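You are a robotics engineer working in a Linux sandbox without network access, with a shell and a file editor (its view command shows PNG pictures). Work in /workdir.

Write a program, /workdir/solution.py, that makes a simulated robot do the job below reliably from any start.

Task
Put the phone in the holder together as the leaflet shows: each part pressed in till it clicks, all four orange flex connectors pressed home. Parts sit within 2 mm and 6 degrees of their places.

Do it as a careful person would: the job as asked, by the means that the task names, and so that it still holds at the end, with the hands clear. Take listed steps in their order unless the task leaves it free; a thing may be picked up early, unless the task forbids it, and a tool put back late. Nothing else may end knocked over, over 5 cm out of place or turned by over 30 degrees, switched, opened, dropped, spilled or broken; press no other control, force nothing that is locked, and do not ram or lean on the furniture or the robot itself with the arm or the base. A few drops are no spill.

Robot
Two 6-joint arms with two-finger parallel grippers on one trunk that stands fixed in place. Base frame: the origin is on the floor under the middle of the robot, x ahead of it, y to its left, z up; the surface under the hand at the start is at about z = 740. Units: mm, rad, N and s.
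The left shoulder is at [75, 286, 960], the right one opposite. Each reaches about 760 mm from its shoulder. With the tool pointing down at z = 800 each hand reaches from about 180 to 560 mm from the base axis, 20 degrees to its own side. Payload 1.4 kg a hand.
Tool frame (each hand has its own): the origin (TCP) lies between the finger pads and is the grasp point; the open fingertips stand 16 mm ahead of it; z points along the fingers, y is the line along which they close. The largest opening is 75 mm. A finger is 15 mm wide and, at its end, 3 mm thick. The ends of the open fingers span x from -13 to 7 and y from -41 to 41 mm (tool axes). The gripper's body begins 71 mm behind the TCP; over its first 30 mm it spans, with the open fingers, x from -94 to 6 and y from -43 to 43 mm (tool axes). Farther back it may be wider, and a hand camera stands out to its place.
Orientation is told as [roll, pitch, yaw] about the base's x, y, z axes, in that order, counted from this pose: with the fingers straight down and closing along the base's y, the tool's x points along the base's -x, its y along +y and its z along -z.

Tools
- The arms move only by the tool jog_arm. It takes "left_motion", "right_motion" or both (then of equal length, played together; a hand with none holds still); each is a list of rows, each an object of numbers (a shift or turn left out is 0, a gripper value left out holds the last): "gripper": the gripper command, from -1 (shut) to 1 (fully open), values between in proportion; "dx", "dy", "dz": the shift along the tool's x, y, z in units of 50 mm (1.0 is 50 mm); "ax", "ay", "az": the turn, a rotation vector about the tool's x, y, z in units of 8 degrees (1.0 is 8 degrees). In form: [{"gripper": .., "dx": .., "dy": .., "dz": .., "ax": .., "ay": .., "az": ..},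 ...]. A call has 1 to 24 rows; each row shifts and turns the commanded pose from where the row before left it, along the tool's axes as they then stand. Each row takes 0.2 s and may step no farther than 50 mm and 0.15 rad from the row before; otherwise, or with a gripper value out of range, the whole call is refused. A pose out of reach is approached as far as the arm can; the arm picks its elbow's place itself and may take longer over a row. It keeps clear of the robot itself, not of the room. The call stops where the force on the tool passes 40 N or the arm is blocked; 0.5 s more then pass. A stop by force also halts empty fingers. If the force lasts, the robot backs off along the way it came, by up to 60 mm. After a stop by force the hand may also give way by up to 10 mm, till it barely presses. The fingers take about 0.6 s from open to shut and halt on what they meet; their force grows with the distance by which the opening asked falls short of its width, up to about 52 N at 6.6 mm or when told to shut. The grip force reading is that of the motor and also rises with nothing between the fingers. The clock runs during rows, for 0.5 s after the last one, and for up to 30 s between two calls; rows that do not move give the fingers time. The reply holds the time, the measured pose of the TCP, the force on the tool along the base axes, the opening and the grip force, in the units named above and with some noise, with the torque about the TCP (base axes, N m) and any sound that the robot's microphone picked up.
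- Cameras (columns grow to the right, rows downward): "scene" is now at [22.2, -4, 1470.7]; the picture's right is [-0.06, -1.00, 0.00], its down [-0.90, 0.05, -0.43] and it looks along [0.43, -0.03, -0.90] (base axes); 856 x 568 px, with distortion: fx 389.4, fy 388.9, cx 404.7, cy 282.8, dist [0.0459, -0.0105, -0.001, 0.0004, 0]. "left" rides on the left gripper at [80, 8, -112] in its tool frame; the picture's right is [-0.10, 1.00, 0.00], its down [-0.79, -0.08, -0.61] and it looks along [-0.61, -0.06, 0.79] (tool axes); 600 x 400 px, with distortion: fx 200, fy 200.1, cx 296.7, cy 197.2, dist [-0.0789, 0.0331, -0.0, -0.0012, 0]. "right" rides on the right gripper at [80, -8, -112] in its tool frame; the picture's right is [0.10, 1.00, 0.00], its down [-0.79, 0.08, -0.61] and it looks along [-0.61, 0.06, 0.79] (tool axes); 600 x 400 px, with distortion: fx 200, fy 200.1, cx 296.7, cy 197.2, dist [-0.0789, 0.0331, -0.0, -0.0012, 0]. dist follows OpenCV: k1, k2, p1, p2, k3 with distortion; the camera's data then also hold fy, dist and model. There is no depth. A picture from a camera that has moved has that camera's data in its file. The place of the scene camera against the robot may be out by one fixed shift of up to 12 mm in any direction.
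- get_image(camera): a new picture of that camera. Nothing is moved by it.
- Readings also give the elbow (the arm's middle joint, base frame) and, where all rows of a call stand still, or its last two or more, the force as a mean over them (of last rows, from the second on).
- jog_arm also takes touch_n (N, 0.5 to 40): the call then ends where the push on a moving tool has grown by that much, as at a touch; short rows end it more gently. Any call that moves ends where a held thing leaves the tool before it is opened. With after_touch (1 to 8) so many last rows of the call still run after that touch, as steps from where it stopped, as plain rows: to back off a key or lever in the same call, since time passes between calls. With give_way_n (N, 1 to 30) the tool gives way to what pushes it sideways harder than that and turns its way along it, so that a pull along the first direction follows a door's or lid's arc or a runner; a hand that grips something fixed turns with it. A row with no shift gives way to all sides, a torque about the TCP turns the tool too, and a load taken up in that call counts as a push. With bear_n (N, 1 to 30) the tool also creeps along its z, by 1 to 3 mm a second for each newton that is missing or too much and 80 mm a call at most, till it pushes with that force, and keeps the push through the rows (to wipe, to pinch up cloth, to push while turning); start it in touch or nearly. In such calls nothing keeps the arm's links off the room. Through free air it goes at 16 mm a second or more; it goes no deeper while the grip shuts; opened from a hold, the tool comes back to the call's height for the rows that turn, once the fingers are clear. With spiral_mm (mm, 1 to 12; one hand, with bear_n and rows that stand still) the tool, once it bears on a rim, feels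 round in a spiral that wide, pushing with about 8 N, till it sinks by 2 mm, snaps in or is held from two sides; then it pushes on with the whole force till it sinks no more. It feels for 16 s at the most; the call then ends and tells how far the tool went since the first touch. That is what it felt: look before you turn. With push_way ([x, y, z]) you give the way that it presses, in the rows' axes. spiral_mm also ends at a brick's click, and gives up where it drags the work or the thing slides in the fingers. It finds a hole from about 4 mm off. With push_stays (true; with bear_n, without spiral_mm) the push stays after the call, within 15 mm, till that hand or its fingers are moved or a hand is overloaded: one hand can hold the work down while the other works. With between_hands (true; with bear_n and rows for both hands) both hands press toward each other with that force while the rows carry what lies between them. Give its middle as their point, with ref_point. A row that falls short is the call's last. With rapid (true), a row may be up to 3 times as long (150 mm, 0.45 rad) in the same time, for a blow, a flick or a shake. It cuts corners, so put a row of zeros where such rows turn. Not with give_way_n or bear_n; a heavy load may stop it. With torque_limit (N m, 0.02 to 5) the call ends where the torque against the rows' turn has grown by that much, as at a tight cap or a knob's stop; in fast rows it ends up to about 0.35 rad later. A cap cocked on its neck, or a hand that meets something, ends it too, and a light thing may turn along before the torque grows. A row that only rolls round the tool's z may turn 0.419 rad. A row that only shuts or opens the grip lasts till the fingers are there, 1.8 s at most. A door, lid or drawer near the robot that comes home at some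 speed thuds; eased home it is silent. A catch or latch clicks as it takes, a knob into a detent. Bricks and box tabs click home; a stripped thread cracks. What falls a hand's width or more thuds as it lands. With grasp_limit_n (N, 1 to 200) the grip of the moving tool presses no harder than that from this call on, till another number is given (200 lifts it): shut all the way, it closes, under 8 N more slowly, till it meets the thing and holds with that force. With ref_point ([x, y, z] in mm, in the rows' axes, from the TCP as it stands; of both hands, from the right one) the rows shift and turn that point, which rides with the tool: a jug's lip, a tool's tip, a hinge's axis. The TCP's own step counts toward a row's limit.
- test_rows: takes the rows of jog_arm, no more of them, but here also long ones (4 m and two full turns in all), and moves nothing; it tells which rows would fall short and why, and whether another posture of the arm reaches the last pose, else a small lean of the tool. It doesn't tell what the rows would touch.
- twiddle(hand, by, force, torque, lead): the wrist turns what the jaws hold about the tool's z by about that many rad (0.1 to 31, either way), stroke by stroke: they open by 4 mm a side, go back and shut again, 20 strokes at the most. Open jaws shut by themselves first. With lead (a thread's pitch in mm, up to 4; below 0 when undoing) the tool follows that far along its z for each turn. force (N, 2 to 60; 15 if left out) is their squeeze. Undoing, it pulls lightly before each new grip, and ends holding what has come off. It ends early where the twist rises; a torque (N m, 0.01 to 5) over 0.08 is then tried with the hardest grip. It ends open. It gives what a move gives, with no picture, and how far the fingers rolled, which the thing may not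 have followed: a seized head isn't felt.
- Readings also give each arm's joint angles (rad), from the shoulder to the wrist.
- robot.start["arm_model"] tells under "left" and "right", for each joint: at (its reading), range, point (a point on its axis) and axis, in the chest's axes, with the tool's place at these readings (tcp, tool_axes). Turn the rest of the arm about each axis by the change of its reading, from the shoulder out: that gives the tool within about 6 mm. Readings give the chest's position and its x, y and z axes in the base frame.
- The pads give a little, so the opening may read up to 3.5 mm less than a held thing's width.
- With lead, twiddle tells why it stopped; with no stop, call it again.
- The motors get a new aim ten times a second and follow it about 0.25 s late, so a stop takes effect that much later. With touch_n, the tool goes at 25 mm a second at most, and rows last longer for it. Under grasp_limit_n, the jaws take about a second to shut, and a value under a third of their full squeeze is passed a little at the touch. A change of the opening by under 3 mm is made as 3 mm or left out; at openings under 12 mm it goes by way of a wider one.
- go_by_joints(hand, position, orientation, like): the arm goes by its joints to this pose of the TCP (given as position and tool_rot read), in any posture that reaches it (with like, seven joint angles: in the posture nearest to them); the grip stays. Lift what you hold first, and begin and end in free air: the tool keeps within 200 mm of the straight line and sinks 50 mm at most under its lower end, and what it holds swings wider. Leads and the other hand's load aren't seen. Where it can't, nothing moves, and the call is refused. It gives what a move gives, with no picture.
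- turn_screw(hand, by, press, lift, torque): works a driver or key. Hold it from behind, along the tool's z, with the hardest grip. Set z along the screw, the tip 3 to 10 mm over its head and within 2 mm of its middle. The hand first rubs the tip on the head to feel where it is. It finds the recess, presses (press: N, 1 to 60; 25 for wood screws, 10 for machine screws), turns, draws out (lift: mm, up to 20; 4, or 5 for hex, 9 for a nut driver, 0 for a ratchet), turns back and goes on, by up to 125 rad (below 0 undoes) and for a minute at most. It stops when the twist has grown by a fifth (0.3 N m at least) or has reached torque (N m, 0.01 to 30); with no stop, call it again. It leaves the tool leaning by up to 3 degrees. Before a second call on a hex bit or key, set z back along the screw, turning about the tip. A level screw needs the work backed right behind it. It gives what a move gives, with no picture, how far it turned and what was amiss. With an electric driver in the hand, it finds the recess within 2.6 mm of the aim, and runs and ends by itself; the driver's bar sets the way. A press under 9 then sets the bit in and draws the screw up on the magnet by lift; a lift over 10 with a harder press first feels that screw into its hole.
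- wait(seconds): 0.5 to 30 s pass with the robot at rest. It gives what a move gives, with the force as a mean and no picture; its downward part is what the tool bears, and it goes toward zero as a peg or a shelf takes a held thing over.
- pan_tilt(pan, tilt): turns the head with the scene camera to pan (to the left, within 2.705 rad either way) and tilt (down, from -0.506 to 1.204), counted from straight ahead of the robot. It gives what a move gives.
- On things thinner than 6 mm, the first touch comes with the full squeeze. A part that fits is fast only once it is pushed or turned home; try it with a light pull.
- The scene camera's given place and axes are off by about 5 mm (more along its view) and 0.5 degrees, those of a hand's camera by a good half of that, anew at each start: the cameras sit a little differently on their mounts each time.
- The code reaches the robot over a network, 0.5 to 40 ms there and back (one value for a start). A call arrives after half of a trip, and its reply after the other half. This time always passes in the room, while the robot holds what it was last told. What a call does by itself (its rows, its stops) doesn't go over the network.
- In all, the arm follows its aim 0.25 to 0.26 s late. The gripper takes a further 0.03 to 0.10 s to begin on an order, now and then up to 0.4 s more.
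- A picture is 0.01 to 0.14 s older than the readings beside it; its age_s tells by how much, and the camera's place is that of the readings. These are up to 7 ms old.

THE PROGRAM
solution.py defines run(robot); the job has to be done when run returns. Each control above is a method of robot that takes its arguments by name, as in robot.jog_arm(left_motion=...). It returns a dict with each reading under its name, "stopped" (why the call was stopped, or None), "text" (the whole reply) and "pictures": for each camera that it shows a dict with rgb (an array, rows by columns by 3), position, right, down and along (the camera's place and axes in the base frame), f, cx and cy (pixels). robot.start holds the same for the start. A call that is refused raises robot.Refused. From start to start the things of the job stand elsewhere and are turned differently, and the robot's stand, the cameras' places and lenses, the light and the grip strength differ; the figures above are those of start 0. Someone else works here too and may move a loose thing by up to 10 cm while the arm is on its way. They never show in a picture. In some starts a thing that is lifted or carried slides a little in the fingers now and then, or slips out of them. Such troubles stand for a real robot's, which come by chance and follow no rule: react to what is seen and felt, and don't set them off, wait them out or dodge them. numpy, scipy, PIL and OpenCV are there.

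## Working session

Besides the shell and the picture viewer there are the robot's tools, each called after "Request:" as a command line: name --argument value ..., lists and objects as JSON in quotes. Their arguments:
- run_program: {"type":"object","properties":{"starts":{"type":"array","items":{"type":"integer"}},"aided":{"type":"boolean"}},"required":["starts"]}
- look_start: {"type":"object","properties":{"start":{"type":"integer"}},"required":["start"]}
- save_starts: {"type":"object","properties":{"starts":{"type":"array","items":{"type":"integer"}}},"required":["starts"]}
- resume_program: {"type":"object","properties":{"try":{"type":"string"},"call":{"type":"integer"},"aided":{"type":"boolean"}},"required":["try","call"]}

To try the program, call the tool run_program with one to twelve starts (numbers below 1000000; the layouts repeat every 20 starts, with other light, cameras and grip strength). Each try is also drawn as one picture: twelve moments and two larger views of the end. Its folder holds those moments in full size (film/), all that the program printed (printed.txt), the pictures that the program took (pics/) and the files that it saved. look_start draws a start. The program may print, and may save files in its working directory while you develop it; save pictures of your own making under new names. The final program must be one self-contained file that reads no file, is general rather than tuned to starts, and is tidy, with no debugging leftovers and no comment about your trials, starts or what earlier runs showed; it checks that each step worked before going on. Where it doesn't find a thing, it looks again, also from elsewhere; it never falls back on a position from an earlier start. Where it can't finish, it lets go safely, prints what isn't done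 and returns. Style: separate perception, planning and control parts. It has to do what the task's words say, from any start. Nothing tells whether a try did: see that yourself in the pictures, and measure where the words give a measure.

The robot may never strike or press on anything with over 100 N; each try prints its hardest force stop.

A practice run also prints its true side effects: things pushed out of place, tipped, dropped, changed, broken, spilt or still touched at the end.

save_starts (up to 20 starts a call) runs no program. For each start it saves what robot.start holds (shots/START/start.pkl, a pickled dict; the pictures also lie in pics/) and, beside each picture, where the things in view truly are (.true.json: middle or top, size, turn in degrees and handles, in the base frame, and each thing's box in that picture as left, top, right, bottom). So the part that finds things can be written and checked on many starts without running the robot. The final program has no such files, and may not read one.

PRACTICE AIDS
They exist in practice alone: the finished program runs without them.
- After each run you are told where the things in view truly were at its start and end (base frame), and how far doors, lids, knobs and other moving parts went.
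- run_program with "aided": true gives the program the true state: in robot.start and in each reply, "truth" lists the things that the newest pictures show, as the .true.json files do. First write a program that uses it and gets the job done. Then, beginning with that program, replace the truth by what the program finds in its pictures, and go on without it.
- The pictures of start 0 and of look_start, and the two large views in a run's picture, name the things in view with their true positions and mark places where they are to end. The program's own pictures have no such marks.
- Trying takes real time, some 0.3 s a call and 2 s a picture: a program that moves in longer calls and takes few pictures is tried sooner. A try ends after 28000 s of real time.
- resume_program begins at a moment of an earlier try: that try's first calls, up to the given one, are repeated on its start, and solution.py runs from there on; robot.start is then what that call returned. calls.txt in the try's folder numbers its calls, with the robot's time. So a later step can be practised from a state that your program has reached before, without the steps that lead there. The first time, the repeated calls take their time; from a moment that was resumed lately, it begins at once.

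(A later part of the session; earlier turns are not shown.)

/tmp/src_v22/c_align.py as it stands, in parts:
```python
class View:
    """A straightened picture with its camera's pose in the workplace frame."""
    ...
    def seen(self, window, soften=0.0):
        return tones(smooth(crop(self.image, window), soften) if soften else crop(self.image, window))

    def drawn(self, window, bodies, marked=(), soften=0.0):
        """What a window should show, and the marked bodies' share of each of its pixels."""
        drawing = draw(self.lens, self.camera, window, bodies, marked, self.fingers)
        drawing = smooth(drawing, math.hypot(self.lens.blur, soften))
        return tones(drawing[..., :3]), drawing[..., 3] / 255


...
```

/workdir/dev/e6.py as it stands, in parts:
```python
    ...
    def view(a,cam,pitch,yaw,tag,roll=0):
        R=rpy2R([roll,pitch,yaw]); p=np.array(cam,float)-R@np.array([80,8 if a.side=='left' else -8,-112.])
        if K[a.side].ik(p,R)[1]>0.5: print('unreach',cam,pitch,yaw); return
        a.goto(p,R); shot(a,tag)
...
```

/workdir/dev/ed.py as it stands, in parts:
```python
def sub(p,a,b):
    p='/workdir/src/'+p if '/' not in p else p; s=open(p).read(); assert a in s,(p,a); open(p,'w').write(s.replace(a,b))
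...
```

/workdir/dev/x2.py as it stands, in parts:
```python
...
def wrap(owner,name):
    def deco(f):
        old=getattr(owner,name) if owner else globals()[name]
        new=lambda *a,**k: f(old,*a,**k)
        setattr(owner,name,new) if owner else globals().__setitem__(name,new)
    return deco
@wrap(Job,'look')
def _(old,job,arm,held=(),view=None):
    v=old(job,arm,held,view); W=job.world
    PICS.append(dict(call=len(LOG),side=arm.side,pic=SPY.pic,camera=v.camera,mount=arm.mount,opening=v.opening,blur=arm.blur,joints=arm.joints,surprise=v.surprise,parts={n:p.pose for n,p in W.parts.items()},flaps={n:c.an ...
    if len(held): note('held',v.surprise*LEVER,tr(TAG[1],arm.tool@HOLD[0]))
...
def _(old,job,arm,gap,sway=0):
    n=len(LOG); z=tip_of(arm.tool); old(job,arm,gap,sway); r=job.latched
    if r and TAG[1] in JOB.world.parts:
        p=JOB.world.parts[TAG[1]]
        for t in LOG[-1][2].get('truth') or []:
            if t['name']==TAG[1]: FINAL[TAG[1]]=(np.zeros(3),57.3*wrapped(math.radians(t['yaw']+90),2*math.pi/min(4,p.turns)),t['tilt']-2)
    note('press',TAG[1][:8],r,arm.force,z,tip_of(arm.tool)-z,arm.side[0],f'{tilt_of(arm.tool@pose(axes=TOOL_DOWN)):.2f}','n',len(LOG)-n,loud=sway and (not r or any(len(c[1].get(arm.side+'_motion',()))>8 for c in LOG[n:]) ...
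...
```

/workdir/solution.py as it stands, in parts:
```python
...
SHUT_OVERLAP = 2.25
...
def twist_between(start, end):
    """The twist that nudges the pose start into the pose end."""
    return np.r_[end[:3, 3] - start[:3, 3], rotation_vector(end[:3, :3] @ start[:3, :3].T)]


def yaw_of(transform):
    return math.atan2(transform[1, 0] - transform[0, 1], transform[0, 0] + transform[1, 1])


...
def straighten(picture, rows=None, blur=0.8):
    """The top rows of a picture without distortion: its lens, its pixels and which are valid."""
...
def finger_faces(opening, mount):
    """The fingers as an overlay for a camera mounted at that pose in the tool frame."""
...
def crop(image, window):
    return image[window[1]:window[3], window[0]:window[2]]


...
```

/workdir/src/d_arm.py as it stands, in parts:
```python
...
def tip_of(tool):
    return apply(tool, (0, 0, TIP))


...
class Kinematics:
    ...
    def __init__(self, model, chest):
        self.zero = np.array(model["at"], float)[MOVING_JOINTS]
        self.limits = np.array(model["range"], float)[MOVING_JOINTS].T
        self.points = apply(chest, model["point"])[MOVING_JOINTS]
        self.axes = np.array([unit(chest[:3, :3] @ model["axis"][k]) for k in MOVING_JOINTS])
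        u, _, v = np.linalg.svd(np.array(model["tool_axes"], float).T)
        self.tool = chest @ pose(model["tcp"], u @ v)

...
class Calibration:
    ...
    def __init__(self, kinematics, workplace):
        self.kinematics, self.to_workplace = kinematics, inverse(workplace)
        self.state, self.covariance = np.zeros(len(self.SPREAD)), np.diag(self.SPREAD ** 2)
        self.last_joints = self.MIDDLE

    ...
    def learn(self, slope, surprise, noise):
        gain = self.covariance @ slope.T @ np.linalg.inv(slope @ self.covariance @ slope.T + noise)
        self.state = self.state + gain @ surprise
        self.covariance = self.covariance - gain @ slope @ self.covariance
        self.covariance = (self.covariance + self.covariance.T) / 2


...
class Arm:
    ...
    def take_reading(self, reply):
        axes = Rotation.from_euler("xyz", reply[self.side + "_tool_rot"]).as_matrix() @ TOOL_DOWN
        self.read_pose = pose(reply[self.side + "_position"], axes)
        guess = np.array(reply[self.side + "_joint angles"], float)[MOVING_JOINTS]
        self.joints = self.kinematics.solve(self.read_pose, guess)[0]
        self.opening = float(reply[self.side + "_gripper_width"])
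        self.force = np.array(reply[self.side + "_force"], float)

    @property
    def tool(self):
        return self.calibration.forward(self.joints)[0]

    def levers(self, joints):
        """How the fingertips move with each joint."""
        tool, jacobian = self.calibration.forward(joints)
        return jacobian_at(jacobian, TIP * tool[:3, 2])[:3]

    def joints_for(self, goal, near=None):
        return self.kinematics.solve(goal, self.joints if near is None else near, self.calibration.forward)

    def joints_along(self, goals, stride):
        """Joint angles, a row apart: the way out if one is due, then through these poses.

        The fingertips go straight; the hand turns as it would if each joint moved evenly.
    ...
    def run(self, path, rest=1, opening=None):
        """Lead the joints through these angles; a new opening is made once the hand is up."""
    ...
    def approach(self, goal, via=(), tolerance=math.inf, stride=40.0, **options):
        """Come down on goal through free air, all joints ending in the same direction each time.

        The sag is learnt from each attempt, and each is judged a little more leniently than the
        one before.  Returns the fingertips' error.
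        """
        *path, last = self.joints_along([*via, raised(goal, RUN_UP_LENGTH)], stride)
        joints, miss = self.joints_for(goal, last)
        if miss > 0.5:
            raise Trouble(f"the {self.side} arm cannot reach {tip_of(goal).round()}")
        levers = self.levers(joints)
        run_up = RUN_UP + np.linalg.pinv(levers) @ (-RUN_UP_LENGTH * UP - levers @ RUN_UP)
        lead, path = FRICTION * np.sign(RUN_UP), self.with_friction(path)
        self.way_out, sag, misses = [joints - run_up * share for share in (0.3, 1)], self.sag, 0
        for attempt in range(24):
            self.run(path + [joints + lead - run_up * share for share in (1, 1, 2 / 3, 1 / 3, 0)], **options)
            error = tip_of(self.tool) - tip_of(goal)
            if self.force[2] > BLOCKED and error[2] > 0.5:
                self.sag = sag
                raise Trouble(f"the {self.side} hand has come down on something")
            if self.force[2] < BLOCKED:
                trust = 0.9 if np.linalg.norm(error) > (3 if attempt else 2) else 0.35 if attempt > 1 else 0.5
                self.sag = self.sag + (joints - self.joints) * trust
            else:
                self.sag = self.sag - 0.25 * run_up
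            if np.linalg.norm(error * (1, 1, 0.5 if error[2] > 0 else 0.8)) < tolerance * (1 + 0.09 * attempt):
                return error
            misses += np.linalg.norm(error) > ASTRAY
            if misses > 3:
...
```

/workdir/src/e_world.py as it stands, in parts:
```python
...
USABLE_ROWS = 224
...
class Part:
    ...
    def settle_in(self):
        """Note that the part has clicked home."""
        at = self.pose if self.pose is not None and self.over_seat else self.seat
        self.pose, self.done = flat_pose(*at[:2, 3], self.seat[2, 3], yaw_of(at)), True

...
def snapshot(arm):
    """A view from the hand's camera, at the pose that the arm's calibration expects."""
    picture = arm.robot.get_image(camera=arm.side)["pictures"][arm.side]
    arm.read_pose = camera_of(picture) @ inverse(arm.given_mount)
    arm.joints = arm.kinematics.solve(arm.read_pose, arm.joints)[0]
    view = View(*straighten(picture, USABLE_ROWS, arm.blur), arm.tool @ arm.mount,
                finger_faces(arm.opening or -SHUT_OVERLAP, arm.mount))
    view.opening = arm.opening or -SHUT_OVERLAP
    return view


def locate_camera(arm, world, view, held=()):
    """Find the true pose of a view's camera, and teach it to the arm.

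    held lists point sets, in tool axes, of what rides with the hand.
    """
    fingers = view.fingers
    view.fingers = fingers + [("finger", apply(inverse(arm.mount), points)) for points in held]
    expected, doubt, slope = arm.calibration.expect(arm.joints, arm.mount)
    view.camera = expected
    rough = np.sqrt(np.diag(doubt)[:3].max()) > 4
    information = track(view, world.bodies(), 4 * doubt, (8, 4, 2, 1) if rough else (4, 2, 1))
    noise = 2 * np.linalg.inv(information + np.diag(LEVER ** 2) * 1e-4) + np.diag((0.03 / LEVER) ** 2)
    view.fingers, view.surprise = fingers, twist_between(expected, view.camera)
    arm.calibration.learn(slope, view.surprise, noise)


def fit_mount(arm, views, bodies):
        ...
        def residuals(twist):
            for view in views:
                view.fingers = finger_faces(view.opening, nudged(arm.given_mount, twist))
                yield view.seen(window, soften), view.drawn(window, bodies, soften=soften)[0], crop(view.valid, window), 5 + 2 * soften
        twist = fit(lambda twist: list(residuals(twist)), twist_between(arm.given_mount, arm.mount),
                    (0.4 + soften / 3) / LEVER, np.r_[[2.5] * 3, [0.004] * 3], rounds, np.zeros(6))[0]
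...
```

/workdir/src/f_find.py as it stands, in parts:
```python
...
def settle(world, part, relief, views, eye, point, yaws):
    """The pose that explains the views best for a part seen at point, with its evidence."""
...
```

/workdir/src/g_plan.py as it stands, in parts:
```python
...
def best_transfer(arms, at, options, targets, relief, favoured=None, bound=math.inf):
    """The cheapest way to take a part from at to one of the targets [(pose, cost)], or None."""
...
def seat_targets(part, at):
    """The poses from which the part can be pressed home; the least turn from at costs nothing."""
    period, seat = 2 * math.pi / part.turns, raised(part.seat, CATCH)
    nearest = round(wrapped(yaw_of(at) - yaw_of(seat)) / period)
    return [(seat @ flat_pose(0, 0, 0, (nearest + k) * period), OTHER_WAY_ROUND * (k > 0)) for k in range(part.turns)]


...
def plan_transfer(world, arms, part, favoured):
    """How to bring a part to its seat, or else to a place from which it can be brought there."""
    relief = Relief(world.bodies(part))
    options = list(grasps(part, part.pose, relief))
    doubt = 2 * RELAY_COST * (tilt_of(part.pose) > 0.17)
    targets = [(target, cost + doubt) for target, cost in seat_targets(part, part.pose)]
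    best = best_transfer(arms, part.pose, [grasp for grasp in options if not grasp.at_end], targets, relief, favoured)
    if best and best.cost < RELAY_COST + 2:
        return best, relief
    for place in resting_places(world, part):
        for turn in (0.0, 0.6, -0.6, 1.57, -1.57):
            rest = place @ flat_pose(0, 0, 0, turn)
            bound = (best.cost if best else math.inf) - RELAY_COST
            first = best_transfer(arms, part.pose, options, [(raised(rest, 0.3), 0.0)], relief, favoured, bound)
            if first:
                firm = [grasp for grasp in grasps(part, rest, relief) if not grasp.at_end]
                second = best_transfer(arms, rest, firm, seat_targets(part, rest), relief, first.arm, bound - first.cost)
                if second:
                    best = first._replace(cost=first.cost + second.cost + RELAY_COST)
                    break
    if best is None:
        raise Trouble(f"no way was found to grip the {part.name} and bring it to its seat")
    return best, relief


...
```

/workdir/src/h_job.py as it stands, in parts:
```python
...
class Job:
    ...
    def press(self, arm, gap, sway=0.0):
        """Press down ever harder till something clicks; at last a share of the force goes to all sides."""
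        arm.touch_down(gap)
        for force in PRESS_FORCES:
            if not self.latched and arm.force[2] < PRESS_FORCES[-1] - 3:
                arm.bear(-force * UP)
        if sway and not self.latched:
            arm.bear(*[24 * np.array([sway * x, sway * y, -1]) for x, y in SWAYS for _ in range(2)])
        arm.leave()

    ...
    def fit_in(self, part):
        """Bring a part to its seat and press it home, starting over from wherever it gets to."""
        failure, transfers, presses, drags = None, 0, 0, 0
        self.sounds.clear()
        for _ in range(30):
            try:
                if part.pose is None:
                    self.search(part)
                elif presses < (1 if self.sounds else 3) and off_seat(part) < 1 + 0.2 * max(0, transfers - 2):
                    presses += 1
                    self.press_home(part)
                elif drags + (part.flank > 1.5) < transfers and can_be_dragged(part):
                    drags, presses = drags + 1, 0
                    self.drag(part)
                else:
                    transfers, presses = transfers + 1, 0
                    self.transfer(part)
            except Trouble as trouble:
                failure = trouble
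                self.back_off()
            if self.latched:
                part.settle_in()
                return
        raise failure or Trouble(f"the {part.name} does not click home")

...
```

```bash
cd /workdir && cat src/f_find.py
```

```text
# ---------------------------------------------------------------------------
# Perception: finding the workplace and the parts
# ---------------------------------------------------------------------------

SHADE = 0.3             # how much it counts where a picture is only darker than its drawing
CONVINCING = 0.45       # the share of a difference that a part must explain to leave no doubt
FOUND = 0.35            # the same for a part to be found at a new place
PRESENT = 0.25          # the same for a part where it is expected
LEANING = 0.06          # a part tilted by more than this does not lie level
LARGE = 40              # parts whose length and width add up to more are not mistaken for others
RIDE_UP = 0.7           # shutting fingers lift a part a little
UNDERLAY = Body(Mesh([block("mat", 0, 0, 200, 200, -1, -1)]), pose())

Sighting = namedtuple("Sighting", "gain part view point yaws")
Claim = namedtuple("Claim", "gain share part pose")


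def from_above(bodies, marked, half, scale, yaw=0.0):
    """Top view of bodies turned by yaw: x along its rows and y along its columns, scale mm a pixel."""
    lens = Lens(5000 / scale, half[::-1], (2 * half[1] + 1, 2 * half[0] + 1), 0)
    camera = flat_pose(0, 0, 5000, -yaw) @ pose(axes=np.array([[0, 1, 0], [1, 0, 0], [0, 0, -1.0]]))
    return draw(lens, camera, (0, 0, *lens.size), bodies, marked)


def flattened(view, layers, region, scale, height):
    """Layers of a view as they lie on a level plane, and the points of that plane."""
    x0, x1, y0, y1 = region
    points = np.dstack(np.meshgrid(np.arange(x0, x1, scale), np.arange(y0, y1, scale), [height], indexing="ij"))
    pixels = np.float32(view.pixels(points).clip(-9, 9999))
    sigma = 0.4 * scale * view.lens.f / (view.camera[2, 3] - height)
    return [cv2.remap(smooth(layer, sigma), pixels, None, cv2.INTER_LINEAR) for layer in layers], points


def find_workplace(world, picture):
    """The workplace frame in the robot's base frame, from a scene picture; None if it is not seen."""
    view, scale = View(*straighten(picture), camera_of(picture)), 4.0
    (image,), points = flattened(view, [view.image], (-50, 1000, -800, 800), scale, TABLE + MAT)

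    def match(yaw):
        template = tones(from_above([world.fixed], [], (40, 86), scale, yaw)[..., :3])
        _, score, _, (column, row) = cv2.minMaxLoc(cv2.matchTemplate(tones(image), template, cv2.TM_CCOEFF_NORMED))
        return score, yaw, points[row + 40, column + 86]

    rough = max(map(match, np.radians(np.arange(-40, 41, 4))), key=lambda found: found[0])[1]
    score, yaw, point = max(map(match, rough + np.radians(np.arange(-2, 2.1, 0.5))), key=lambda found: found[0])
    return flat_pose(*point[:2], TABLE, yaw) if score > 0.4 else None


def even_out(view, bodies):
    """Give the view a copy of its picture without shade and colour cast, and its usable pixels."""
    usable = view.clear_of_fingers(2) * view.over(*WORKPLACE)
    drawing = smooth(draw(view.lens, view.camera, view.whole, bodies, overlay=view.fingers)[..., :3], view.lens.blur)
    ratio = np.log((np.maximum(smooth(view.image, 0.8), 0) + 4) / (drawing + 4))
    hue = ratio - ratio.mean(2, keepdims=True)
    hue -= np.median(hue[usable > 0], 0) if usable.any() else 0
    plain = cv2.erode(usable * np.exp(-(hue ** 2).sum(2) / 0.03), np.ones((3, 3), np.uint8))[..., None]
    sums = sum(share * smooth(np.dstack([ratio * plain, plain]), span) for span, share in ((7, 1), (25, 0.1)))
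    light = np.exp(sums[..., :3] / (sums[..., 3:] + 1e-9))
    view.even, view.usable = tones(view.image / light), usable


def mismatch(seen, drawn, shade=1.0):
    """Squared difference of two pictures; with shade below 1 it counts less where seen is darker."""
    difference = seen - drawn
    darker = np.minimum(difference.mean(2), 0)
    return (difference ** 2).sum(2) - 3 * (1 - shade) * darker ** 2


def top_views(part, scale, blur):
    """A part seen from above in all its turns: for each, the turn, its tones and its cover."""
    radius, period = np.linalg.norm(part.size[:2]) / 2, 2 * math.pi / part.turns
    half, body = math.ceil(radius / scale) + 1, Body(Mesh(SHAPES[part.name], 0.85), pose())
    count = 1 if part.round else math.ceil(period / min(0.4, 2 * scale / radius))
    for yaw in np.linspace(0, period, count, endpoint=False):
        top = smooth(from_above([UNDERLAY], [body], (half, half), scale, yaw), blur)
        yield yaw, tones(top[..., :3]), top[..., 3] / 255


def peaks(scores, radius, most):
    """The highest scores of a map that lie a radius apart, each with its cell."""
    for _ in range(most):
        _, score, _, (column, row) = cv2.minMaxLoc(scores)
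        if score > 1000:
            yield score, (row, column)
        cv2.circle(scores, (column, row), radius, 0, -1)


def strangeness(view, bodies, region, scale):
    """A view laid flat on a region: its tones, how they differ from the bodies', their weight, the points."""
    strange = mismatch(view.even, view.drawn(view.whole, bodies)[0], SHADE)
    (image, change, weight), points = flattened(view, [view.even, strange, view.usable], region, scale, 9.0)
    return image, change, weight * (np.linalg.norm(points - view.camera[:3, 3], axis=2) < 330) * scale ** 2, points


def likenesses(view, bodies, part, region, most):
    """The places of a region where a view shows something most like the part lying level."""
    scale = max(0.9, np.linalg.norm(part.size[:2]) / 26)
    image, change, weight, points = strangeness(view, bodies, region, scale)
    yaws, tops, covers = zip(*top_views(part, scale, 0.4 + 0.9 * view.lens.blur / scale))
    plain, half = tops[0][0, 0], len(tops[0]) // 2
    change = np.minimum(change, 1.3 * mismatch(tops[0], plain).max())
    layers = np.dstack([2 * (image - plain), change - mismatch(image, plain), -np.ones_like(weight)])
    shape = [fft.next_fast_len(count + 2 * half, True) for count in weight.shape]
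    spectra, gains = fft.rfft2(np.moveaxis(layers, 2, 0) * weight, shape), []
    for top, cover in zip(tops, covers):
        kernels = np.moveaxis(np.dstack([top - plain, np.ones_like(cover), mismatch(top, plain)]), 2, 0) * cover
        gain = fft.irfft2((spectra * fft.rfft2(kernels[:, ::-1, ::-1], shape)).sum(0), shape)
        gains.append(gain[half:half + weight.shape[0], half:half + weight.shape[1]])
    turns = np.argmax(gains, 0)
    return [Sighting(gain, part, view, points[cell], [yaws[turns[cell]]])
            for gain, cell in peaks(np.max(gains, 0), half, most)]


def oddities(view, bodies, part, region, most):
    """The places of a region where a view shows anything unknown of about the part's size."""
    _, change, weight, points = strangeness(view, bodies, region, 1.0)
    size, period = np.linalg.norm(part.size[:2]), 2 * math.pi / part.turns
    yaws = [0.0] if part.round else np.arange(0, period - 0.1, math.pi / 6)
    return [Sighting(gain, part, view, points[cell], yaws)
            for gain, cell in peaks(smooth(np.minimum(change, 5000) * weight, size / 4) * 10, round(size), most)]


def evidence(world, part, at, views):
    """How much a part at this pose explains in the views: the gain, and its share of all there is."""
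    others, before, after = world.bodies(part), 0.0, 0.0
    for view in views:
        window = view.window(apply(at, part.box), 4)
        if window:
            seen, usable = crop(view.even, window), crop(view.usable, window)
            drawn, cover = view.drawn(window, others, world.bodies_of(part, at))
            near = usable * (smooth(cover, 1.5) > 0.05)
            dulling = view.drawn(window, others, world.bodies_of(part, at, dull=True))[0] - drawn
            for change, low, high in ((dulling, -0.6, 1.1), (np.dstack([cover] * 3), -20, 30)):
                weighed = change * usable[..., None]
                drawn += change * np.clip(((seen - drawn) * weighed).sum() / ((change * weighed).sum() + 3), low, high)
            before += (near * mismatch(seen, view.drawn(window, others)[0], SHADE)).sum()
            after += (near * mismatch(seen, drawn, 1 - (1 - SHADE) * (1 - cover))).sum()
    return before - after, (before - after) / (before + 10000)


def resting(relief, part, at):
    """The pose in which a part comes to rest when it is let down from this one."""
    level, points = flat_pose(*at[:2, 3], 0, yaw_of(at)), apply(at, part.underside)
    heights = relief.under(points)
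    if np.ptp(heights) < 0.1:
        return raised(level, heights.max())
    arms = np.c_[np.ones(len(points)), points[:, :2] - level[:2, 3]]
    height, along, across = optimize.linprog([1, 0, 0], -arms, -heights, bounds=[(0, None), (-1, 1), (-1, 1)]).x
    return nudged(level, np.r_[0, 0, height, unit((across, -along, 0)) * math.atan(math.hypot(along, across))])


def can_rest(relief, part, at):
    """Whether the part would stay at this pose or at one very near it."""
    rests = (resting(relief, part, shifted(at, (x, y, 0))) for x, y in [(0, 0)] + corners(0.7, 0.7))
    return any(abs(rest[2, 3] - at[2, 3]) < 1.2 and rest[:3, 2] @ at[:3, 2] > 0.97 for rest in rests)


def ways_to_lie(relief, part, eye, point, yaw):
    """The poses, level or leaning, in which a part may lie whose top is seen at point from eye."""
    def seen_at(height):
        spot = eye + (point - eye) * (height + part.flank - eye[2]) / (point[2] - eye[2])
        return flat_pose(*spot[:2], height, yaw)

    ways = {}
    for height in np.arange(0.0, 27.0):
        rest = resting(relief, part, seen_at(height))
        leaning = tilt_of(rest) > LEANING
        miss = abs(rest[2, 3] - height)
        if miss < 2.5:
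            key = "leaning" if leaning else round(rest[2, 3] / 2.5)
            ways[key] = min(ways.get(key, (9,)), (miss, height, rest if leaning else seen_at(rest[2, 3])))
    for height in (MAT, POST):
        if (np.abs(relief.under(apply(seen_at(height), part.underside)) - height) < 0.1).mean() > 0.4:
            ways.setdefault(round(height / 2.5), (0, height, seen_at(height)))
    return [way[2] for way in ways.values()]


def refined(world, part, relief, at, views):
    """A part's pose fitted to the views in its own plane; if it leans, that follows its supports."""
    at = fit_part(world, part, at, views, FLAT, (2, 2, 0.2))
    if tilt_of(at) > LEANING and part.size[:2].min() > 12:
        return fit_part(world, part, at, views, np.eye(6), (2, 2, 1.5, 0.12, 0.12, 0.2))
    for _ in range(2 * (tilt_of(at) > LEANING)):
        rest = resting(relief, part, at)
        if tilt_of(rest) > LEANING:
            at = fit_part(world, part, rest, views, FLAT, (2, 2, 0.2), (0.0,))
    return at


def settle(world, part, relief, views, eye, point, yaws):
    """The pose that explains the views best for a part seen at point, with its evidence."""
    best = Claim(0.0, 0.0, part, None)
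    for way in (way for yaw in yaws for way in ways_to_lie(relief, part, eye, point, yaw)):
        at = refined(world, part, relief, way, views)
        gain, share = evidence(world, part, at, views)
        gain *= 1 if can_rest(relief, part, at) else 0.85
        if gain > best.gain:
            best = Claim(gain, share, part, at)
    return best


def claims(world, sightings, views):
    """The poses that the views bear out, among those that the sightings suggest."""
    relief, tried = Relief(world.bodies()) if sightings else None, []
    for sighting in sorted(sightings, key=lambda sighting: -sighting.gain):
        gain, part, view, point, yaws = sighting
        near = [s for s in tried if np.linalg.norm(s.point - point) < max(7, s.part.size[:2].min() / 2)]
        if sum(s.part is part for s in near) < 2 and all(gain > 0.25 * s.gain for s in near):
            tried.append(sighting)
            claim = settle(world, part, relief, views, view.camera[:3, 3], point, yaws)
            if claim.share > FOUND and not part.ruled_out(claim.pose):
                yield claim


def clash(one, other):
    """Whether two claims cannot both be true."""
    return one.part is other.part or any(
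        (np.abs(apply(inverse(a.pose) @ b.pose, (0, 0, 0)))[:2] < a.part.size[:2] / 2 + 2).all()
        for a, b in ((one, other), (other, one)))


def best_together(options):
    """The claims that can all be true and together explain the most."""
    if not options:
        return []
    pairs = np.eye(len(options))
    rules = [pairs[i] + pairs[k] for i, k in itertools.combinations(range(len(options)), 2)
             if clash(options[i], options[k])]
    chosen = optimize.milp([-claim.gain for claim in options], integrality=1, bounds=(0, 1),
                           constraints=(np.array([*pairs, *rules]), 0, 1)).x
    return [claim for claim, share in zip(options, chosen) if share > 0.5]


def find_parts(world, parts, views, region, thorough=True):
    """Look for these parts in the views: the large ones, the small ones, then whatever is left over."""
    for limit, spot in ((LARGE, likenesses), (0, likenesses), (0, oddities))[:2 + thorough]:
        missing = [part for part in parts if part.pose is None and part.size[:2].sum() > limit]
        most, bodies = min(len(missing) + 1, 6 if spot is likenesses else 3), world.bodies()
        sightings = [s for part in missing for view in views for s in spot(view, bodies, part, region, most)]
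        for claim in best_together(list(claims(world, sightings, views))):
            claim.part.pose, claim.part.views = claim.pose, list(views)


def survey(world, part, views, region):
    """Look for a part in a region; on a mat, for all that belong there, whatever was known of them."""
    wanted = [other for other in world.parts.values() if not other.done
              and (other is part or region == mat_region(math.copysign(1, other.post[1, 3])))]
    known = {other: other.pose for other in wanted
             if other.pose is not None and evidence(world, other, other.pose, views)[1] >= 0}
    for other in wanted:
        other.surveyed = True
        if other not in known or other.size[:2].sum() <= LARGE:
            other.pose = None
    find_parts(world, wanted, views, region)
    for other, at in known.items():
        rivals = [Claim(0, 0, rival, rival.pose) for rival in wanted if rival.pose is not None]
        if not any(clash(Claim(0, 0, other, at), rival) for rival in rivals):
            other.pose = at


def confirm(world, part, view):
    """Find a part anew in a close view, near where it is thought to be; else its place is unknown."""
    top, relief = apply(part.pose, (0, 0, part.flank)), Relief(world.bodies(part))
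    views = part.views[-3:] + [view]
    at = None if part.over_seat else settle(world, part, relief, views, view.camera[:3, 3], top, [yaw_of(part.pose)]).pose
    at = fit_part(world, part, part.pose if at is None else at, [view], FLAT, (1.0, 1.0, 0.03), (0.0,))
    part.pose, part.views = at, views
    if evidence(world, part, at, [view])[1] < PRESENT:
        part.lose(at[:2, 3] if part.over_seat else None)


def best_fit(world, part, guesses, view):
    """The pose that explains a view best, among those fitted from each of the guesses on."""
    fits = [fit_part(world, part, guess, [view]) for guess in guesses]
    return max(fits, key=lambda at: evidence(world, part, at, [view])[0])


def in_hand(world, part, tool, hold, view):
    """A held part's pose in the tool frame, as a view shows it between the fingers."""
    across = hold[1, :3] * (1, 1, 0)
    basis = np.array([np.r_[np.cross(across, UP), 0, 0, 0], np.r_[UP, 0, 0, 0], np.r_[0, 0, 0, across]])
    at = fit_part(world, part, raised(tool @ hold, RIDE_UP), [view], basis, (0.45, 0.5, 0.06))
    return pose((inverse(tool) @ at)[:3, 3], hold[:3, :3])


def keep_track(world, view, target):
    """Forget the loose parts that a view shows to be gone, and look in it for those not known."""
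    loose = [part for part in world.parts.values() if not part.done]
    for part in loose:
        if part is not target and part.pose is not None and in_plain_sight(view, part):
            if evidence(world, part, part.pose, [view])[1] < 0:
                part.lose()
    side = math.copysign(1, view.camera[1, 3])
    find_parts(world, [part for part in loose if part.pose is None and part.surveyed], [view], mat_region(side), False)


def in_plain_sight(view, part):
    columns, rows = np.int32(view.pixels(apply(part.pose, part.box))).T
    inside = ((columns >= 0) & (columns < view.lens.size[0]) & (rows >= 0) & (rows < view.lens.size[1])).all()
    near = np.linalg.norm(part.pose[:3, 3] - view.camera[:3, 3]) < 240
    return inside and near and view.usable[rows, columns].all()


def mat_region(side):
    return (-185, 100, 108, 375) if side > 0 else (-185, 100, -375, -108)


def flap_angle(world, flap, view):
    """How far a connector stands open in a view."""
    sweep = [(x, y, z) for x in (-flap.width / 2, flap.width / 2) for y in (-7, FLAP_LENGTH) for z in (0, FLAP_LENGTH)]
    window = view.window(apply(flap.hinge, sweep), 4)

    def misfit(angle):
        flap.angle = angle
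        drawn = view.drawn(window, world.bodies())[0]
        return (compare(view.seen(window), drawn, crop(view.valid, window), 6)[0] ** 2).sum()
    return min(np.arange(0, 2.3, 0.15), key=misfit)
```

```bash
cd /workdir && cat src/b_render.py src/c_align.py; cat dev/ed.py
```

```text
# ---------------------------------------------------------------------------
# Geometry
# ---------------------------------------------------------------------------

def rotation(vector):
    """Rotation matrix of a rotation vector."""
    return cv2.Rodrigues(np.asarray(vector, float))[0]


def rotation_vector(matrix):
    return Rotation.from_matrix(matrix).as_rotvec()


def pose(position=(0, 0, 0), axes=np.eye(3)):
    """4 x 4 transform from a position and a matrix whose columns are the axes."""
    result = np.eye(4)
    result[:3, :3], result[:3, 3] = axes, position
    return result


def flat_pose(x, y, z, yaw=0.0):
    return pose((x, y, z), rotation((0, 0, yaw)))


def inverse(transform):
    return pose(-transform[:3, :3].T @ transform[:3, 3], transform[:3, :3].T)


def apply(transform, points):
    return np.asarray(points, float) @ transform[:3, :3].T + transform[:3, 3]


def nudged(transform, twist):
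    """The pose shifted by twist[:3] and turned by twist[3:] about its origin (outer axes)."""
    return pose(transform[:3, 3] + twist[:3], rotation(twist[3:]) @ transform[:3, :3])


def twist_between(start, end):
    """The twist that nudges the pose start into the pose end."""
    return np.r_[end[:3, 3] - start[:3, 3], rotation_vector(end[:3, :3] @ start[:3, :3].T)]


def yaw_of(transform):
    return math.atan2(transform[1, 0] - transform[0, 1], transform[0, 0] + transform[1, 1])


def tilt_of(transform):
    return math.acos(min(1.0, transform[2, 2]))


def wrapped(angle, period=2 * math.pi):
    return (angle + period / 2) % period - period / 2


def unit(vector):
    return np.asarray(vector, float) / (np.linalg.norm(vector) + 1e-12)


def outline(x0, x1, y0, y1, radius=0.0):
    """Counter-clockwise corners of a rectangle, rounded by radius."""
    if not radius:
        return np.array([(x1, y1), (x0, y1), (x0, y0), (x1, y0)], float)
    radius = min(max(radius, 0.01), (x1 - x0) / 2, (y1 - y0) / 2)
    angles = (np.arange(4) + 0.5) * math.pi / 8
    centres = outline(x0 + radius, x1 - radius, y0 + radius, y1 - radius)
    return np.concatenate([
        centre + radius * np.c_[np.cos(angles + k * math.pi / 2), np.sin(angles + k * math.pi / 2)]
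        for k, centre in enumerate(centres)])


# ---------------------------------------------------------------------------
# Perception: drawing the models as a camera would see them
# ---------------------------------------------------------------------------

PIXEL_TRUST = 0.3       # neighbouring pixels do not tell independent things
TONE_MIX = np.float32(120 * (np.eye(3) - 0.5 / 3))


class Mesh:
    """Coloured quadrilaterals, built from slabs.

    A slab is (colour, x0, x1, y0, y1, z0, z1[, corner radius[, wall]]), or
    (colour, corners, z0, z1) for any convex outline.  A wall makes it a fence.
    """

    def __init__(self, slabs, shine=1.0):
        quads, colours = [], []
        for colour, *size in slabs:
            top = np.array(PALETTE[colour], float) * (shine if colour in SHINY else 1)
            for quad, is_side in self._faces(size):
                quads.append(quad)
                colours.append(top * SIDE_SHADE.get(colour, 0.36) if is_side else top)
        self.quads = np.array(quads, float)
        self.colours = np.array(colours)
        diagonals = self.quads[:, 2:] - self.quads[:, :2]
        self.normals = np.cross(diagonals[:, 0], diagonals[:, 1])
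        self.levels = self.quads[:, :, 2].mean(1)

    @staticmethod
    def _faces(size):
        hole = None
        if len(size) == 3:
            rim, z0, z1 = np.array(size[0], float), size[1], size[2]
        else:
            x0, x1, y0, y1, z0, z1, radius, wall = (*size, 0, 0)[:8]
            rim = outline(x0, x1, y0, y1, radius)
            if wall:
                hole = outline(x0 + wall, x1 - wall, y0 + wall, y1 - wall,
                               max(radius - wall, 0.01) if radius else 0)
        count = len(rim)
        heights = np.linspace(z0, z1, math.ceil((z1 - z0) / 1.5) + 1) if z1 > z0 else []
        for loop in [rim] if hole is None else [rim, hole[::-1]]:
            for a, b in zip(loop, np.roll(loop, -1, 0)):
                for low, high in zip(heights, heights[1:]):
                    yield [(*a, low), (*b, low), (*b, high), (*a, high)], True
        if hole is None:
            for k in range(1, count - 1, 2):
                fan = (0, k, k + 1, min(k + 2, count - 1))
                yield [(*rim[i], z1) for i in fan], False
                if z1 > z0:
                    yield [(*rim[i], z0) for i in fan[::-1]], False
        else:
            for k in range(count):
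                yield [(*p, z1) for p in (rim[k - 1], rim[k], hole[k], hole[k - 1])], False


Body = namedtuple("Body", "mesh pose")


def clip_near(quad, near=15.0):
    """The piece of a polygon (camera axes) that lies in front of the camera."""
    kept = []
    for a, b in zip(quad, np.roll(quad, -1, 0)):
        if a[2] >= near:
            kept.append(a)
        if (a[2] >= near) != (b[2] >= near):
            kept.append(a + (b - a) * (near - a[2]) / (b[2] - a[2]))
    return np.array(kept)


def draw(lens, camera, window, bodies, marked=(), overlay=(), fine=4):
    """Picture of the bodies in a window (left, top, right, bottom) of an ideal camera.

    Faces are painted from the lowest up, then the overlay (colour, points in camera
    axes).  The fourth channel tells how much of each pixel the marked bodies cover.
    """
    left, top, right, bottom = window
    canvas = np.empty(((bottom - top) * fine, (right - left) * fine, 4), np.uint8)
    cv2.rectangle(canvas, (0, 0), canvas.shape[1::-1], (*PALETTE["sheet"], 0), -1)
    quads, colours, levels = [np.zeros((0, 4, 3))], [np.zeros((0, 4))], [np.zeros(0)]
    for body, mark in [(b, 0) for b in bodies] + [(b, 255) for b in marked]:
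        mesh = body.mesh
        to_body = inverse(body.pose) @ camera
        facing = np.einsum("ij,ij->i", mesh.normals, to_body[:3, 3] - mesh.quads[:, 0]) > 0
        quads.append((mesh.quads[facing] - to_body[:3, 3]) @ to_body[:3, :3])
        colours.append(np.c_[mesh.colours[facing], np.full(facing.sum(), mark)])
        leaning = 20.0 * (body.pose[2, 2] < 0.995)
        levels.append(mesh.levels[facing] * np.sign(to_body[2, 3]) + body.pose[2, 3] + leaning)
    quads, colours, levels = map(np.concatenate, (quads, colours, levels))

    def to_canvas(points):
        pixels = (lens.project(points) - (left - 0.5, top - 0.5)) * fine - 0.5
        return np.rint(pixels * 16).astype(np.int32)

    ahead = quads[:, :, 2] >= 15.0
    whole = ahead.all(1)
    corners = to_canvas(np.where(whole[:, None, None], quads, 1.0))
    inside = ((corners.max(1) >= 0) & (corners.min(1) <= np.array(canvas.shape[1::-1]) * 16)).all(1)
    shown = np.flatnonzero(np.where(whole, inside, ahead.any(1)))
    colours = colours.tolist()
    for k in shown[np.argsort(levels[shown].round(3), kind="stable")]:
        polygon = corners[k] if whole[k] else to_canvas(clip_near(quads[k]))
        cv2.fillConvexPoly(canvas, polygon, colours[k], cv2.LINE_8, 4)
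    for colour, points in overlay:
        cv2.fillConvexPoly(canvas, cv2.convexHull(to_canvas(points)), (*PALETTE[colour], 0), cv2.LINE_8, 4)
    small = cv2.resize(canvas, (right - left, bottom - top), interpolation=cv2.INTER_AREA)
    return small.astype(np.float32)


class Lens:
    """An ideal pinhole camera; blur is the width of its edges in pixels."""

    def __init__(self, f, centre, size, blur):
        self.f, self.centre, self.size, self.blur = f, np.array(centre, float), size, blur

    def reduced(self, factor):
        size = (self.size[0] // factor, self.size[1] // factor)
        return Lens(self.f / factor, (self.centre + 0.5) / factor - 0.5, size, max(self.blur / factor, 0.3))

    def project(self, points):
        return points[..., :2] / np.maximum(points[..., 2:], 1e-3) * self.f + self.centre

    def rays(self, pixels):
        plane = (np.asarray(pixels, float) - self.centre) / self.f
        return np.concatenate([plane, np.ones_like(plane[..., :1])], -1)

    def window(self, points, margin):
        """Window round points (camera axes), or None where they are out of view."""
        if (points[:, 2] < 20).any():
            return None
        pixels = self.project(points)
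        low = np.maximum(np.floor(pixels.min(0) - margin), 0)
        high = np.minimum(np.ceil(pixels.max(0) + margin), self.size)
        return tuple(int(v) for v in (*low, *high)) if (high - low > 7).all() else None


def straighten(picture, rows=None, blur=0.8):
    """The top rows of a picture without distortion: its lens, its pixels and which are valid."""
    height, width = picture["rgb"].shape[:2]
    lens = Lens(float(picture["f"]), (picture["cx"], picture["cy"]), (width, rows or height), blur)
    ideal = np.array([[lens.f, 0, lens.centre[0]], [0, lens.f, lens.centre[1]], [0, 0, 1]])
    real = ideal.copy()
    real[1, 1] = picture.get("fy", lens.f)
    across, down = cv2.initUndistortRectifyMap(
        real, np.array(picture.get("dist", np.zeros(5)), float), None, ideal, lens.size, cv2.CV_32FC1)
    image = cv2.remap(np.float32(picture["rgb"]), across, down, cv2.INTER_CUBIC,
                      borderMode=cv2.BORDER_REPLICATE)
    return lens, image, np.float32((across > 1) & (across < width - 2) & (down > 1) & (down < height - 2))


def camera_of(picture):
    """The pose that the robot gives for a picture's camera, in its base frame."""
    u, _, v = np.linalg.svd(np.array([picture["right"], picture["down"], picture["along"]], float).T)
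    return pose(picture["position"], u @ v)


def finger_faces(opening, mount):
    """The fingers as an overlay for a camera mounted at that pose in the tool frame."""
    faces, to_camera = [], inverse(mount)
    camera_side = math.copysign(1, mount[1, 3])
    for side in (-camera_side, camera_side):
        rings = np.array([[(xn, inner, zn), (xf, inner, zf), (xf, far, zf), (xn, near, zn)]
                          for xn, zn, xf, zf, inner, near, far in FINGER])
        rings[..., 1] = side * (rings[..., 1] + opening / 2)
        rings = apply(to_camera, rings)
        faces += [("finger", rings[k:k + 2].reshape(-1, 3)) for k in range(len(rings) - 1)]
        if side * mount[1, 3] < opening / 2:
            faces += [("pad", rings[k:k + 2, :2].reshape(-1, 3)) for k in range(len(rings) - 1)]
    return faces


def smooth(image, sigma):
    return cv2.GaussianBlur(image, (0, 0), sigma, borderType=cv2.BORDER_REPLICATE)


def crop(image, window):
    return image[window[1]:window[3], window[0]:window[2]]


def tones(image):
    """Colours on a log scale with brightness played down, so that shadows count for little."""
    return cv2.transform(cv2.log(np.maximum(image, 0) + np.float32(20)), TONE_MIX)


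def compare(seen, drawn, usable, span):
    """Match a drawing to a picture, letting brightness and contrast vary over span pixels.

    Returns the residual, the local contrast factor and a robust weight.
    """
    weight = usable[..., None]
    total = smooth(usable, span)[..., None] + 1e-4
    seen = seen - smooth(seen * weight, span) / total
    drawn = drawn - smooth(drawn * weight, span) / total
    channels = np.ones((1, 3), np.float32)
    shared = smooth(cv2.transform(seen * drawn, channels) * usable, span)
    own = smooth(cv2.transform(drawn * drawn, channels) * usable, span)
    contrast = np.clip((shared + 30.0) / (own + 30.0), 0.0, 2.5)
    residual = seen - contrast[..., None] * drawn
    misfit = smooth(cv2.transform(residual * residual, channels) * usable, 0.5 * span)
    return residual, contrast, usable / (misfit + 40.0)
class View:
    """A straightened picture with its camera's pose in the workplace frame."""

    def __init__(self, lens, image, valid, camera, fingers=()):
        self.lens, self.image, self.valid, self.camera, self.fingers = lens, image, valid, camera, fingers
        self.whole = (0, 0, *lens.size)

    def reduced(self, factor):
        lens = self.lens.reduced(factor)
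        rows, columns = lens.size[1] * factor, lens.size[0] * factor
        image, valid = (cv2.resize(layer[:rows, :columns], lens.size, interpolation=cv2.INTER_AREA)
                        for layer in (self.image, self.valid))
        return View(lens, image, np.float32(valid > 0.99), self.camera, self.fingers)

    def pixels(self, points):
        return self.lens.project(apply(inverse(self.camera), points))

    def on_plane(self, pixels, plane):
        """Where the rays through pixels meet the xy plane of the pose plane."""
        rays = self.lens.rays(pixels) @ self.camera[:3, :3].T
        normal, eye = plane[:3, 2], self.camera[:3, 3]
        slope = rays @ normal
        reach = (plane[:3, 3] - eye) @ normal / np.where(np.abs(slope) < 0.05, -0.05, slope)
        return eye + rays * np.clip(reach, 20.0, 1500.0)[..., None]

    def window(self, points, margin):
        return self.lens.window(apply(inverse(self.camera), points), margin)

    def clear_of_fingers(self, margin):
        """Mask of the valid pixels that lie at least margin pixels off the fingers."""
        clear = np.ones(self.valid.shape, np.uint8)
        for _, points in self.fingers:
            cv2.fillConvexPoly(clear, cv2.convexHull(np.int32(self.lens.project(points) * 16)), 0, cv2.LINE_8, 4)
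        return self.valid * cv2.erode(clear, np.ones((2 * margin + 1,) * 2, np.uint8))

    def over(self, x0, x1, y0, y1):
        """Mask of the pixels that look at this rectangle of the table."""
        width, height = self.lens.size
        spots = self.on_plane(np.dstack(np.meshgrid(np.arange(width), np.arange(height))), pose())
        x, y, z = np.moveaxis(spots, -1, 0)
        return np.float32((x > x0) & (x < x1) & (y > y0) & (y < y1) & (np.abs(z) < 1))

    def seen(self, window, soften=0.0):
        return tones(smooth(crop(self.image, window), soften) if soften else crop(self.image, window))

    def drawn(self, window, bodies, marked=(), soften=0.0):
        """What a window should show, and the marked bodies' share of each of its pixels."""
        drawing = draw(self.lens, self.camera, window, bodies, marked, self.fingers)
        drawing = smooth(drawing, math.hypot(self.lens.blur, soften))
        return tones(drawing[..., :3]), drawing[..., 3] / 255


def camera_pull(view, bodies, usable, soften, span, cell):
    """Normal equations for the twist of the camera that makes the drawing match the picture."""
    drawn = view.drawn(view.whole, bodies, soften=soften)[0]
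    residual, contrast, weight = compare(view.seen(view.whole, soften), drawn, usable, span)
    across = cv2.Scharr(drawn, -1, 1, 0, scale=1 / 32)
    down = cv2.Scharr(drawn, -1, 0, 1, scale=1 / 32)
    channels = np.ones((1, 3), np.float32)
    rows, columns = usable.shape[0] // cell, usable.shape[1] // cell

    def pooled(a, b, factor):
        product = (cv2.transform(a * b, channels) * factor)[:rows * cell, :columns * cell]
        return cv2.resize(product, (columns, rows), interpolation=cv2.INTER_AREA).ravel()

    once = weight * contrast * (cell * cell * PIXEL_TRUST)
    twice = once * contrast
    uu, uv, vv = pooled(across, across, twice), pooled(across, down, twice), pooled(down, down, twice)
    ru, rv = pooled(across, residual, once), pooled(down, residual, once)
    cells = np.flatnonzero(uu + vv > 1e-4)
    pixels = np.c_[cells % columns, cells // columns] * cell + (cell - 1) / 2
    arms = view.on_plane(pixels, pose((0, 0, POST))) - view.camera[:3, 3]
    axes = view.camera[:3, :3]
    local = arms @ axes
    flows = []
    for k in (0, 1):
        shift = (axes[:, k] - np.outer(local[:, k] / local[:, 2], axes[:, 2])) * view.lens.f / local[:, 2:]
        flows.append(np.c_[shift, np.cross(arms, shift)])
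    ju, jv = flows
    mixed = (ju.T * uv[cells]) @ jv
    matrix = (ju.T * uu[cells]) @ ju + mixed + mixed.T + (jv.T * vv[cells]) @ jv
    return matrix, ju.T @ ru[cells] + jv.T @ rv[cells]


def track(view, bodies, doubt, factors):
    """Move the view's camera till the bodies are drawn where the picture shows them.

    doubt is the covariance of the camera's pose beforehand, factors the reductions of the
    picture to work through.  Returns the information matrix that the picture gives.
    """
    start, stiffness = view.camera, np.linalg.inv(doubt)
    for factor in factors:
        small = view.reduced(factor)
        usable = small.clear_of_fingers(2 if factor == 1 else 1) * small.over(*WORKPLACE)
        for _ in range(4 if factor == 1 else 6):
            matrix, force = camera_pull(small, bodies, usable, 0.9 * (factor > 1), 4, max(4 // factor, 1))
            step = np.linalg.solve(matrix + stiffness, force - stiffness @ twist_between(start, small.camera))
            view.camera = small.camera = nudged(small.camera, step)
            if np.linalg.norm(step * LEVER) < 0.12 * factor ** 1.5:
                break
    return matrix


def fit(residuals, start, steps, spread, rounds=5, centre=None):
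    """Gauss-Newton fit of a few numbers to pictures.

    residuals(values) lists, for each picture, (seen, drawn, usable, span).  The values are
    expected within spread of centre.  Returns the values and their covariance.
    """
    values, steps = np.array(start, float), np.asarray(steps, float)
    centre = values.copy() if centre is None else centre
    stiffness = np.diag(np.asarray(spread, float) ** -2.0)
    for _ in range(rounds):
        matrix, force = stiffness.copy(), stiffness @ (centre - values)
        shifted = [[residuals(values + sign * step) for sign in (1, -1)] for step in np.diag(steps)]
        for k, (seen, drawn, usable, span) in enumerate(residuals(values)):
            residual, contrast, weight = compare(seen, drawn, usable, span)
            root = np.sqrt(weight * PIXEL_TRUST)[..., None]
            slopes = np.array([((plus[k][1] - minus[k][1]) * (root * contrast[..., None])).ravel()
                               for plus, minus in shifted]) / (2 * steps[:, None])
            matrix += slopes @ slopes.T
            force += slopes @ (residual * root).ravel()
        change = np.linalg.solve(matrix, force)
        values += change / max(1.0, np.abs(change / steps).max() / 5)
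        if np.abs(change / steps).max() < 0.1:
            break
    return values, np.linalg.inv(matrix)
def sub(p,a,b):
    p='/workdir/src/'+p if '/' not in p else p; s=open(p).read(); assert a in s,(p,a); open(p,'w').write(s.replace(a,b))
def cut(p,a,b,new):
    p='/workdir/src/'+p if '/' not in p else p; s=open(p).read(); i=s.index(a); j=s.index(b,i+1) if b else len(s); open(p,'w').write(s[:i]+new+s[j:])
```

```bash
cd /workdir && cp -r src /tmp/src_v23 && cd dev && python - <<'E'
from ed import *
sub('d_arm.py','''        self.way_out, sag, misses = [joints - run_up * share for share in (0.3, 1)], self.sag, 0
        for attempt in range(24):
            self.run(path + [joints + lead - run_up * share for share in (1, 1, 2 / 3, 1 / 3, 0)], **options)
            error = tip_of(self.tool) - tip_of(goal)
''','''        self.way_out, sag, misses = [joints - run_up * share for share in (0.3, 1)], self.sag, 0
        heard = len(self.sounds)
        for attempt in range(24):
            self.run(path + [joints + lead - run_up * share for share in (1, 1, 2 / 3, 1 / 3, 0)], **options)
            error = tip_of(self.tool) - tip_of(goal)
            if self.latched and len(self.sounds) > heard:
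                return error
''')
sub('d_arm.py','''        one before.  Returns the fingertips' error.
''','''        one before; a click ends them.  Returns the fingertips' error.
''')
sub('d_arm.py','''    @property
    def tool(self):
''','''    @property
    def latched(self):
        """Whether the part at hand was heard to click home, and not to pop out again."""
        return bool(self.sounds) and self.sounds[-1] != "pop"

    @property
    def tool(self):
''')
sub('h_job.py','''    @property
    def latched(self):
        """Whether the part at hand was heard to click home, and not to pop out again."""
        return bool(self.sounds) and self.sounds[-1] != "pop"

''','')
s=open('/workdir/src/h_job.py').read()
s=s.replace('            if self.latched:\n                part.settle_in()','            if self.active.latched:\n                part.settle_in()').replace('self.latched','arm.latched')
open('/workdir/src/h_job.py','w').write(s)
sub('e_world.py','''                yield view.seen(window, soften), view.drawn(window, bodies, soften=soften)[0], crop(view.valid, window), 5 + 2 * soften
''','''                drawn = view.drawn(window, bodies, soften=soften)[0]
                yield view.seen(window, soften), drawn, crop(view.valid, window), 5 + 2 * soften
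''')
sub('f_find.py','''    at = None if part.over_seat else settle(world, part, relief, views, view.camera[:3, 3], top, [yaw_of(part.pose)]).pose
''','''    eye, yaws = view.camera[:3, 3], [yaw_of(part.pose)]
    at = None if part.over_seat else settle(world, part, relief, views, eye, top, yaws).pose
''')
sub('g_plan.py','''                second = best_transfer(arms, rest, firm, seat_targets(part, rest), relief, first.arm, bound - first.cost)
''','''                targets = seat_targets(part, rest)
                second = best_transfer(arms, rest, firm, targets, relief, first.arm, bound - first.cost)
''')
sub('e_world.py','''    view.fingers, view.surprise = fingers, twist_between(expected, view.camera)
    arm.calibration.learn(slope, view.surprise, noise)
''','''    view.fingers = fingers
    arm.calibration.learn(slope, twist_between(expected, view.camera), noise)
''')
sub('c_align.py','''    def __init__(self, lens, image, valid, camera, fingers=()):
        self.lens, self.image, self.valid, self.camera, self.fingers = lens, image, valid, camera, fingers
        self.whole = (0, 0, *lens.size)
''','''    def __init__(self, lens, image, valid, camera, fingers=(), opening=None):
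        self.lens, self.image, self.valid, self.camera = lens, image, valid, camera
        self.fingers, self.opening, self.whole = fingers, opening, (0, 0, *lens.size)
        self.even = self.usable = None      # see even_out
''')
sub('e_world.py','''    view = View(*straighten(picture, USABLE_ROWS, arm.blur), arm.tool @ arm.mount,
                finger_faces(arm.opening or -SHUT_OVERLAP, arm.mount))
    view.opening = arm.opening or -SHUT_OVERLAP
    return view
''','''    opening = arm.opening or -SHUT_OVERLAP
    return View(*straighten(picture, USABLE_ROWS, arm.blur), arm.tool @ arm.mount,
                finger_faces(opening, arm.mount), opening)
''')
sub('/workdir/dev/x2.py','''@wrap(Job,'look')
def _(old,job,arm,held=(),view=None):
    v=old(job,arm,held,view); W=job.world
''','''@wrap(Calibration,'learn')
def _(old,cal,slope,surprise,noise):
    SPY.surprise=surprise; old(cal,slope,surprise,noise)
@wrap(Job,'look')
def _(old,job,arm,held=(),view=None):
    v=old(job,arm,held,view); W=job.world; v.surprise=SPY.surprise
''')
sub('/workdir/dev/x2.py','r=job.latched','r=arm.latched')
E
cd /workdir; sed -i '1i # ---------------------------------------------------------------------------\n# Perception: matching drawings to pictures\n# ---------------------------------------------------------------------------\n' src/c_align.py
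./mk.sh && awk 'length>120' solution.py; grep -n latched solution.py; python -m pyflakes solution.py 2>&1 | head; head -c 600 solution.py; ./mk.sh dev/x2.py
```

```text
753:    def latched(self):
861:            if self.latched and len(self.sounds) > heard:
1881:            if not arm.latched and arm.force[2] < PRESS_FORCES[-1] - 3:
1883:        if sway and not arm.latched:
1903:        if not arm.latched:
1923:            if moved > np.linalg.norm(way) or arm.force[2] < 0 or arm.latched:
1949:            if self.active.latched:
python3.13: No module named pyflakes
import contextlib
import functools
import itertools
import math
import re
from collections import namedtuple

import cv2
import numpy as np
from scipy import fft, optimize
from scipy.spatial.transform import Rotation



# ---------------------------------------------------------------------------
# What the things look like (mm).  The workplace frame has its origin on the
# table under the middle of the phone; x points away from the robot, y left.
# ---------------------------------------------------------------------------

PALETTE = dict(
    sheet=(85, 130, 172), line=(103, 149, 191), mat=(
```

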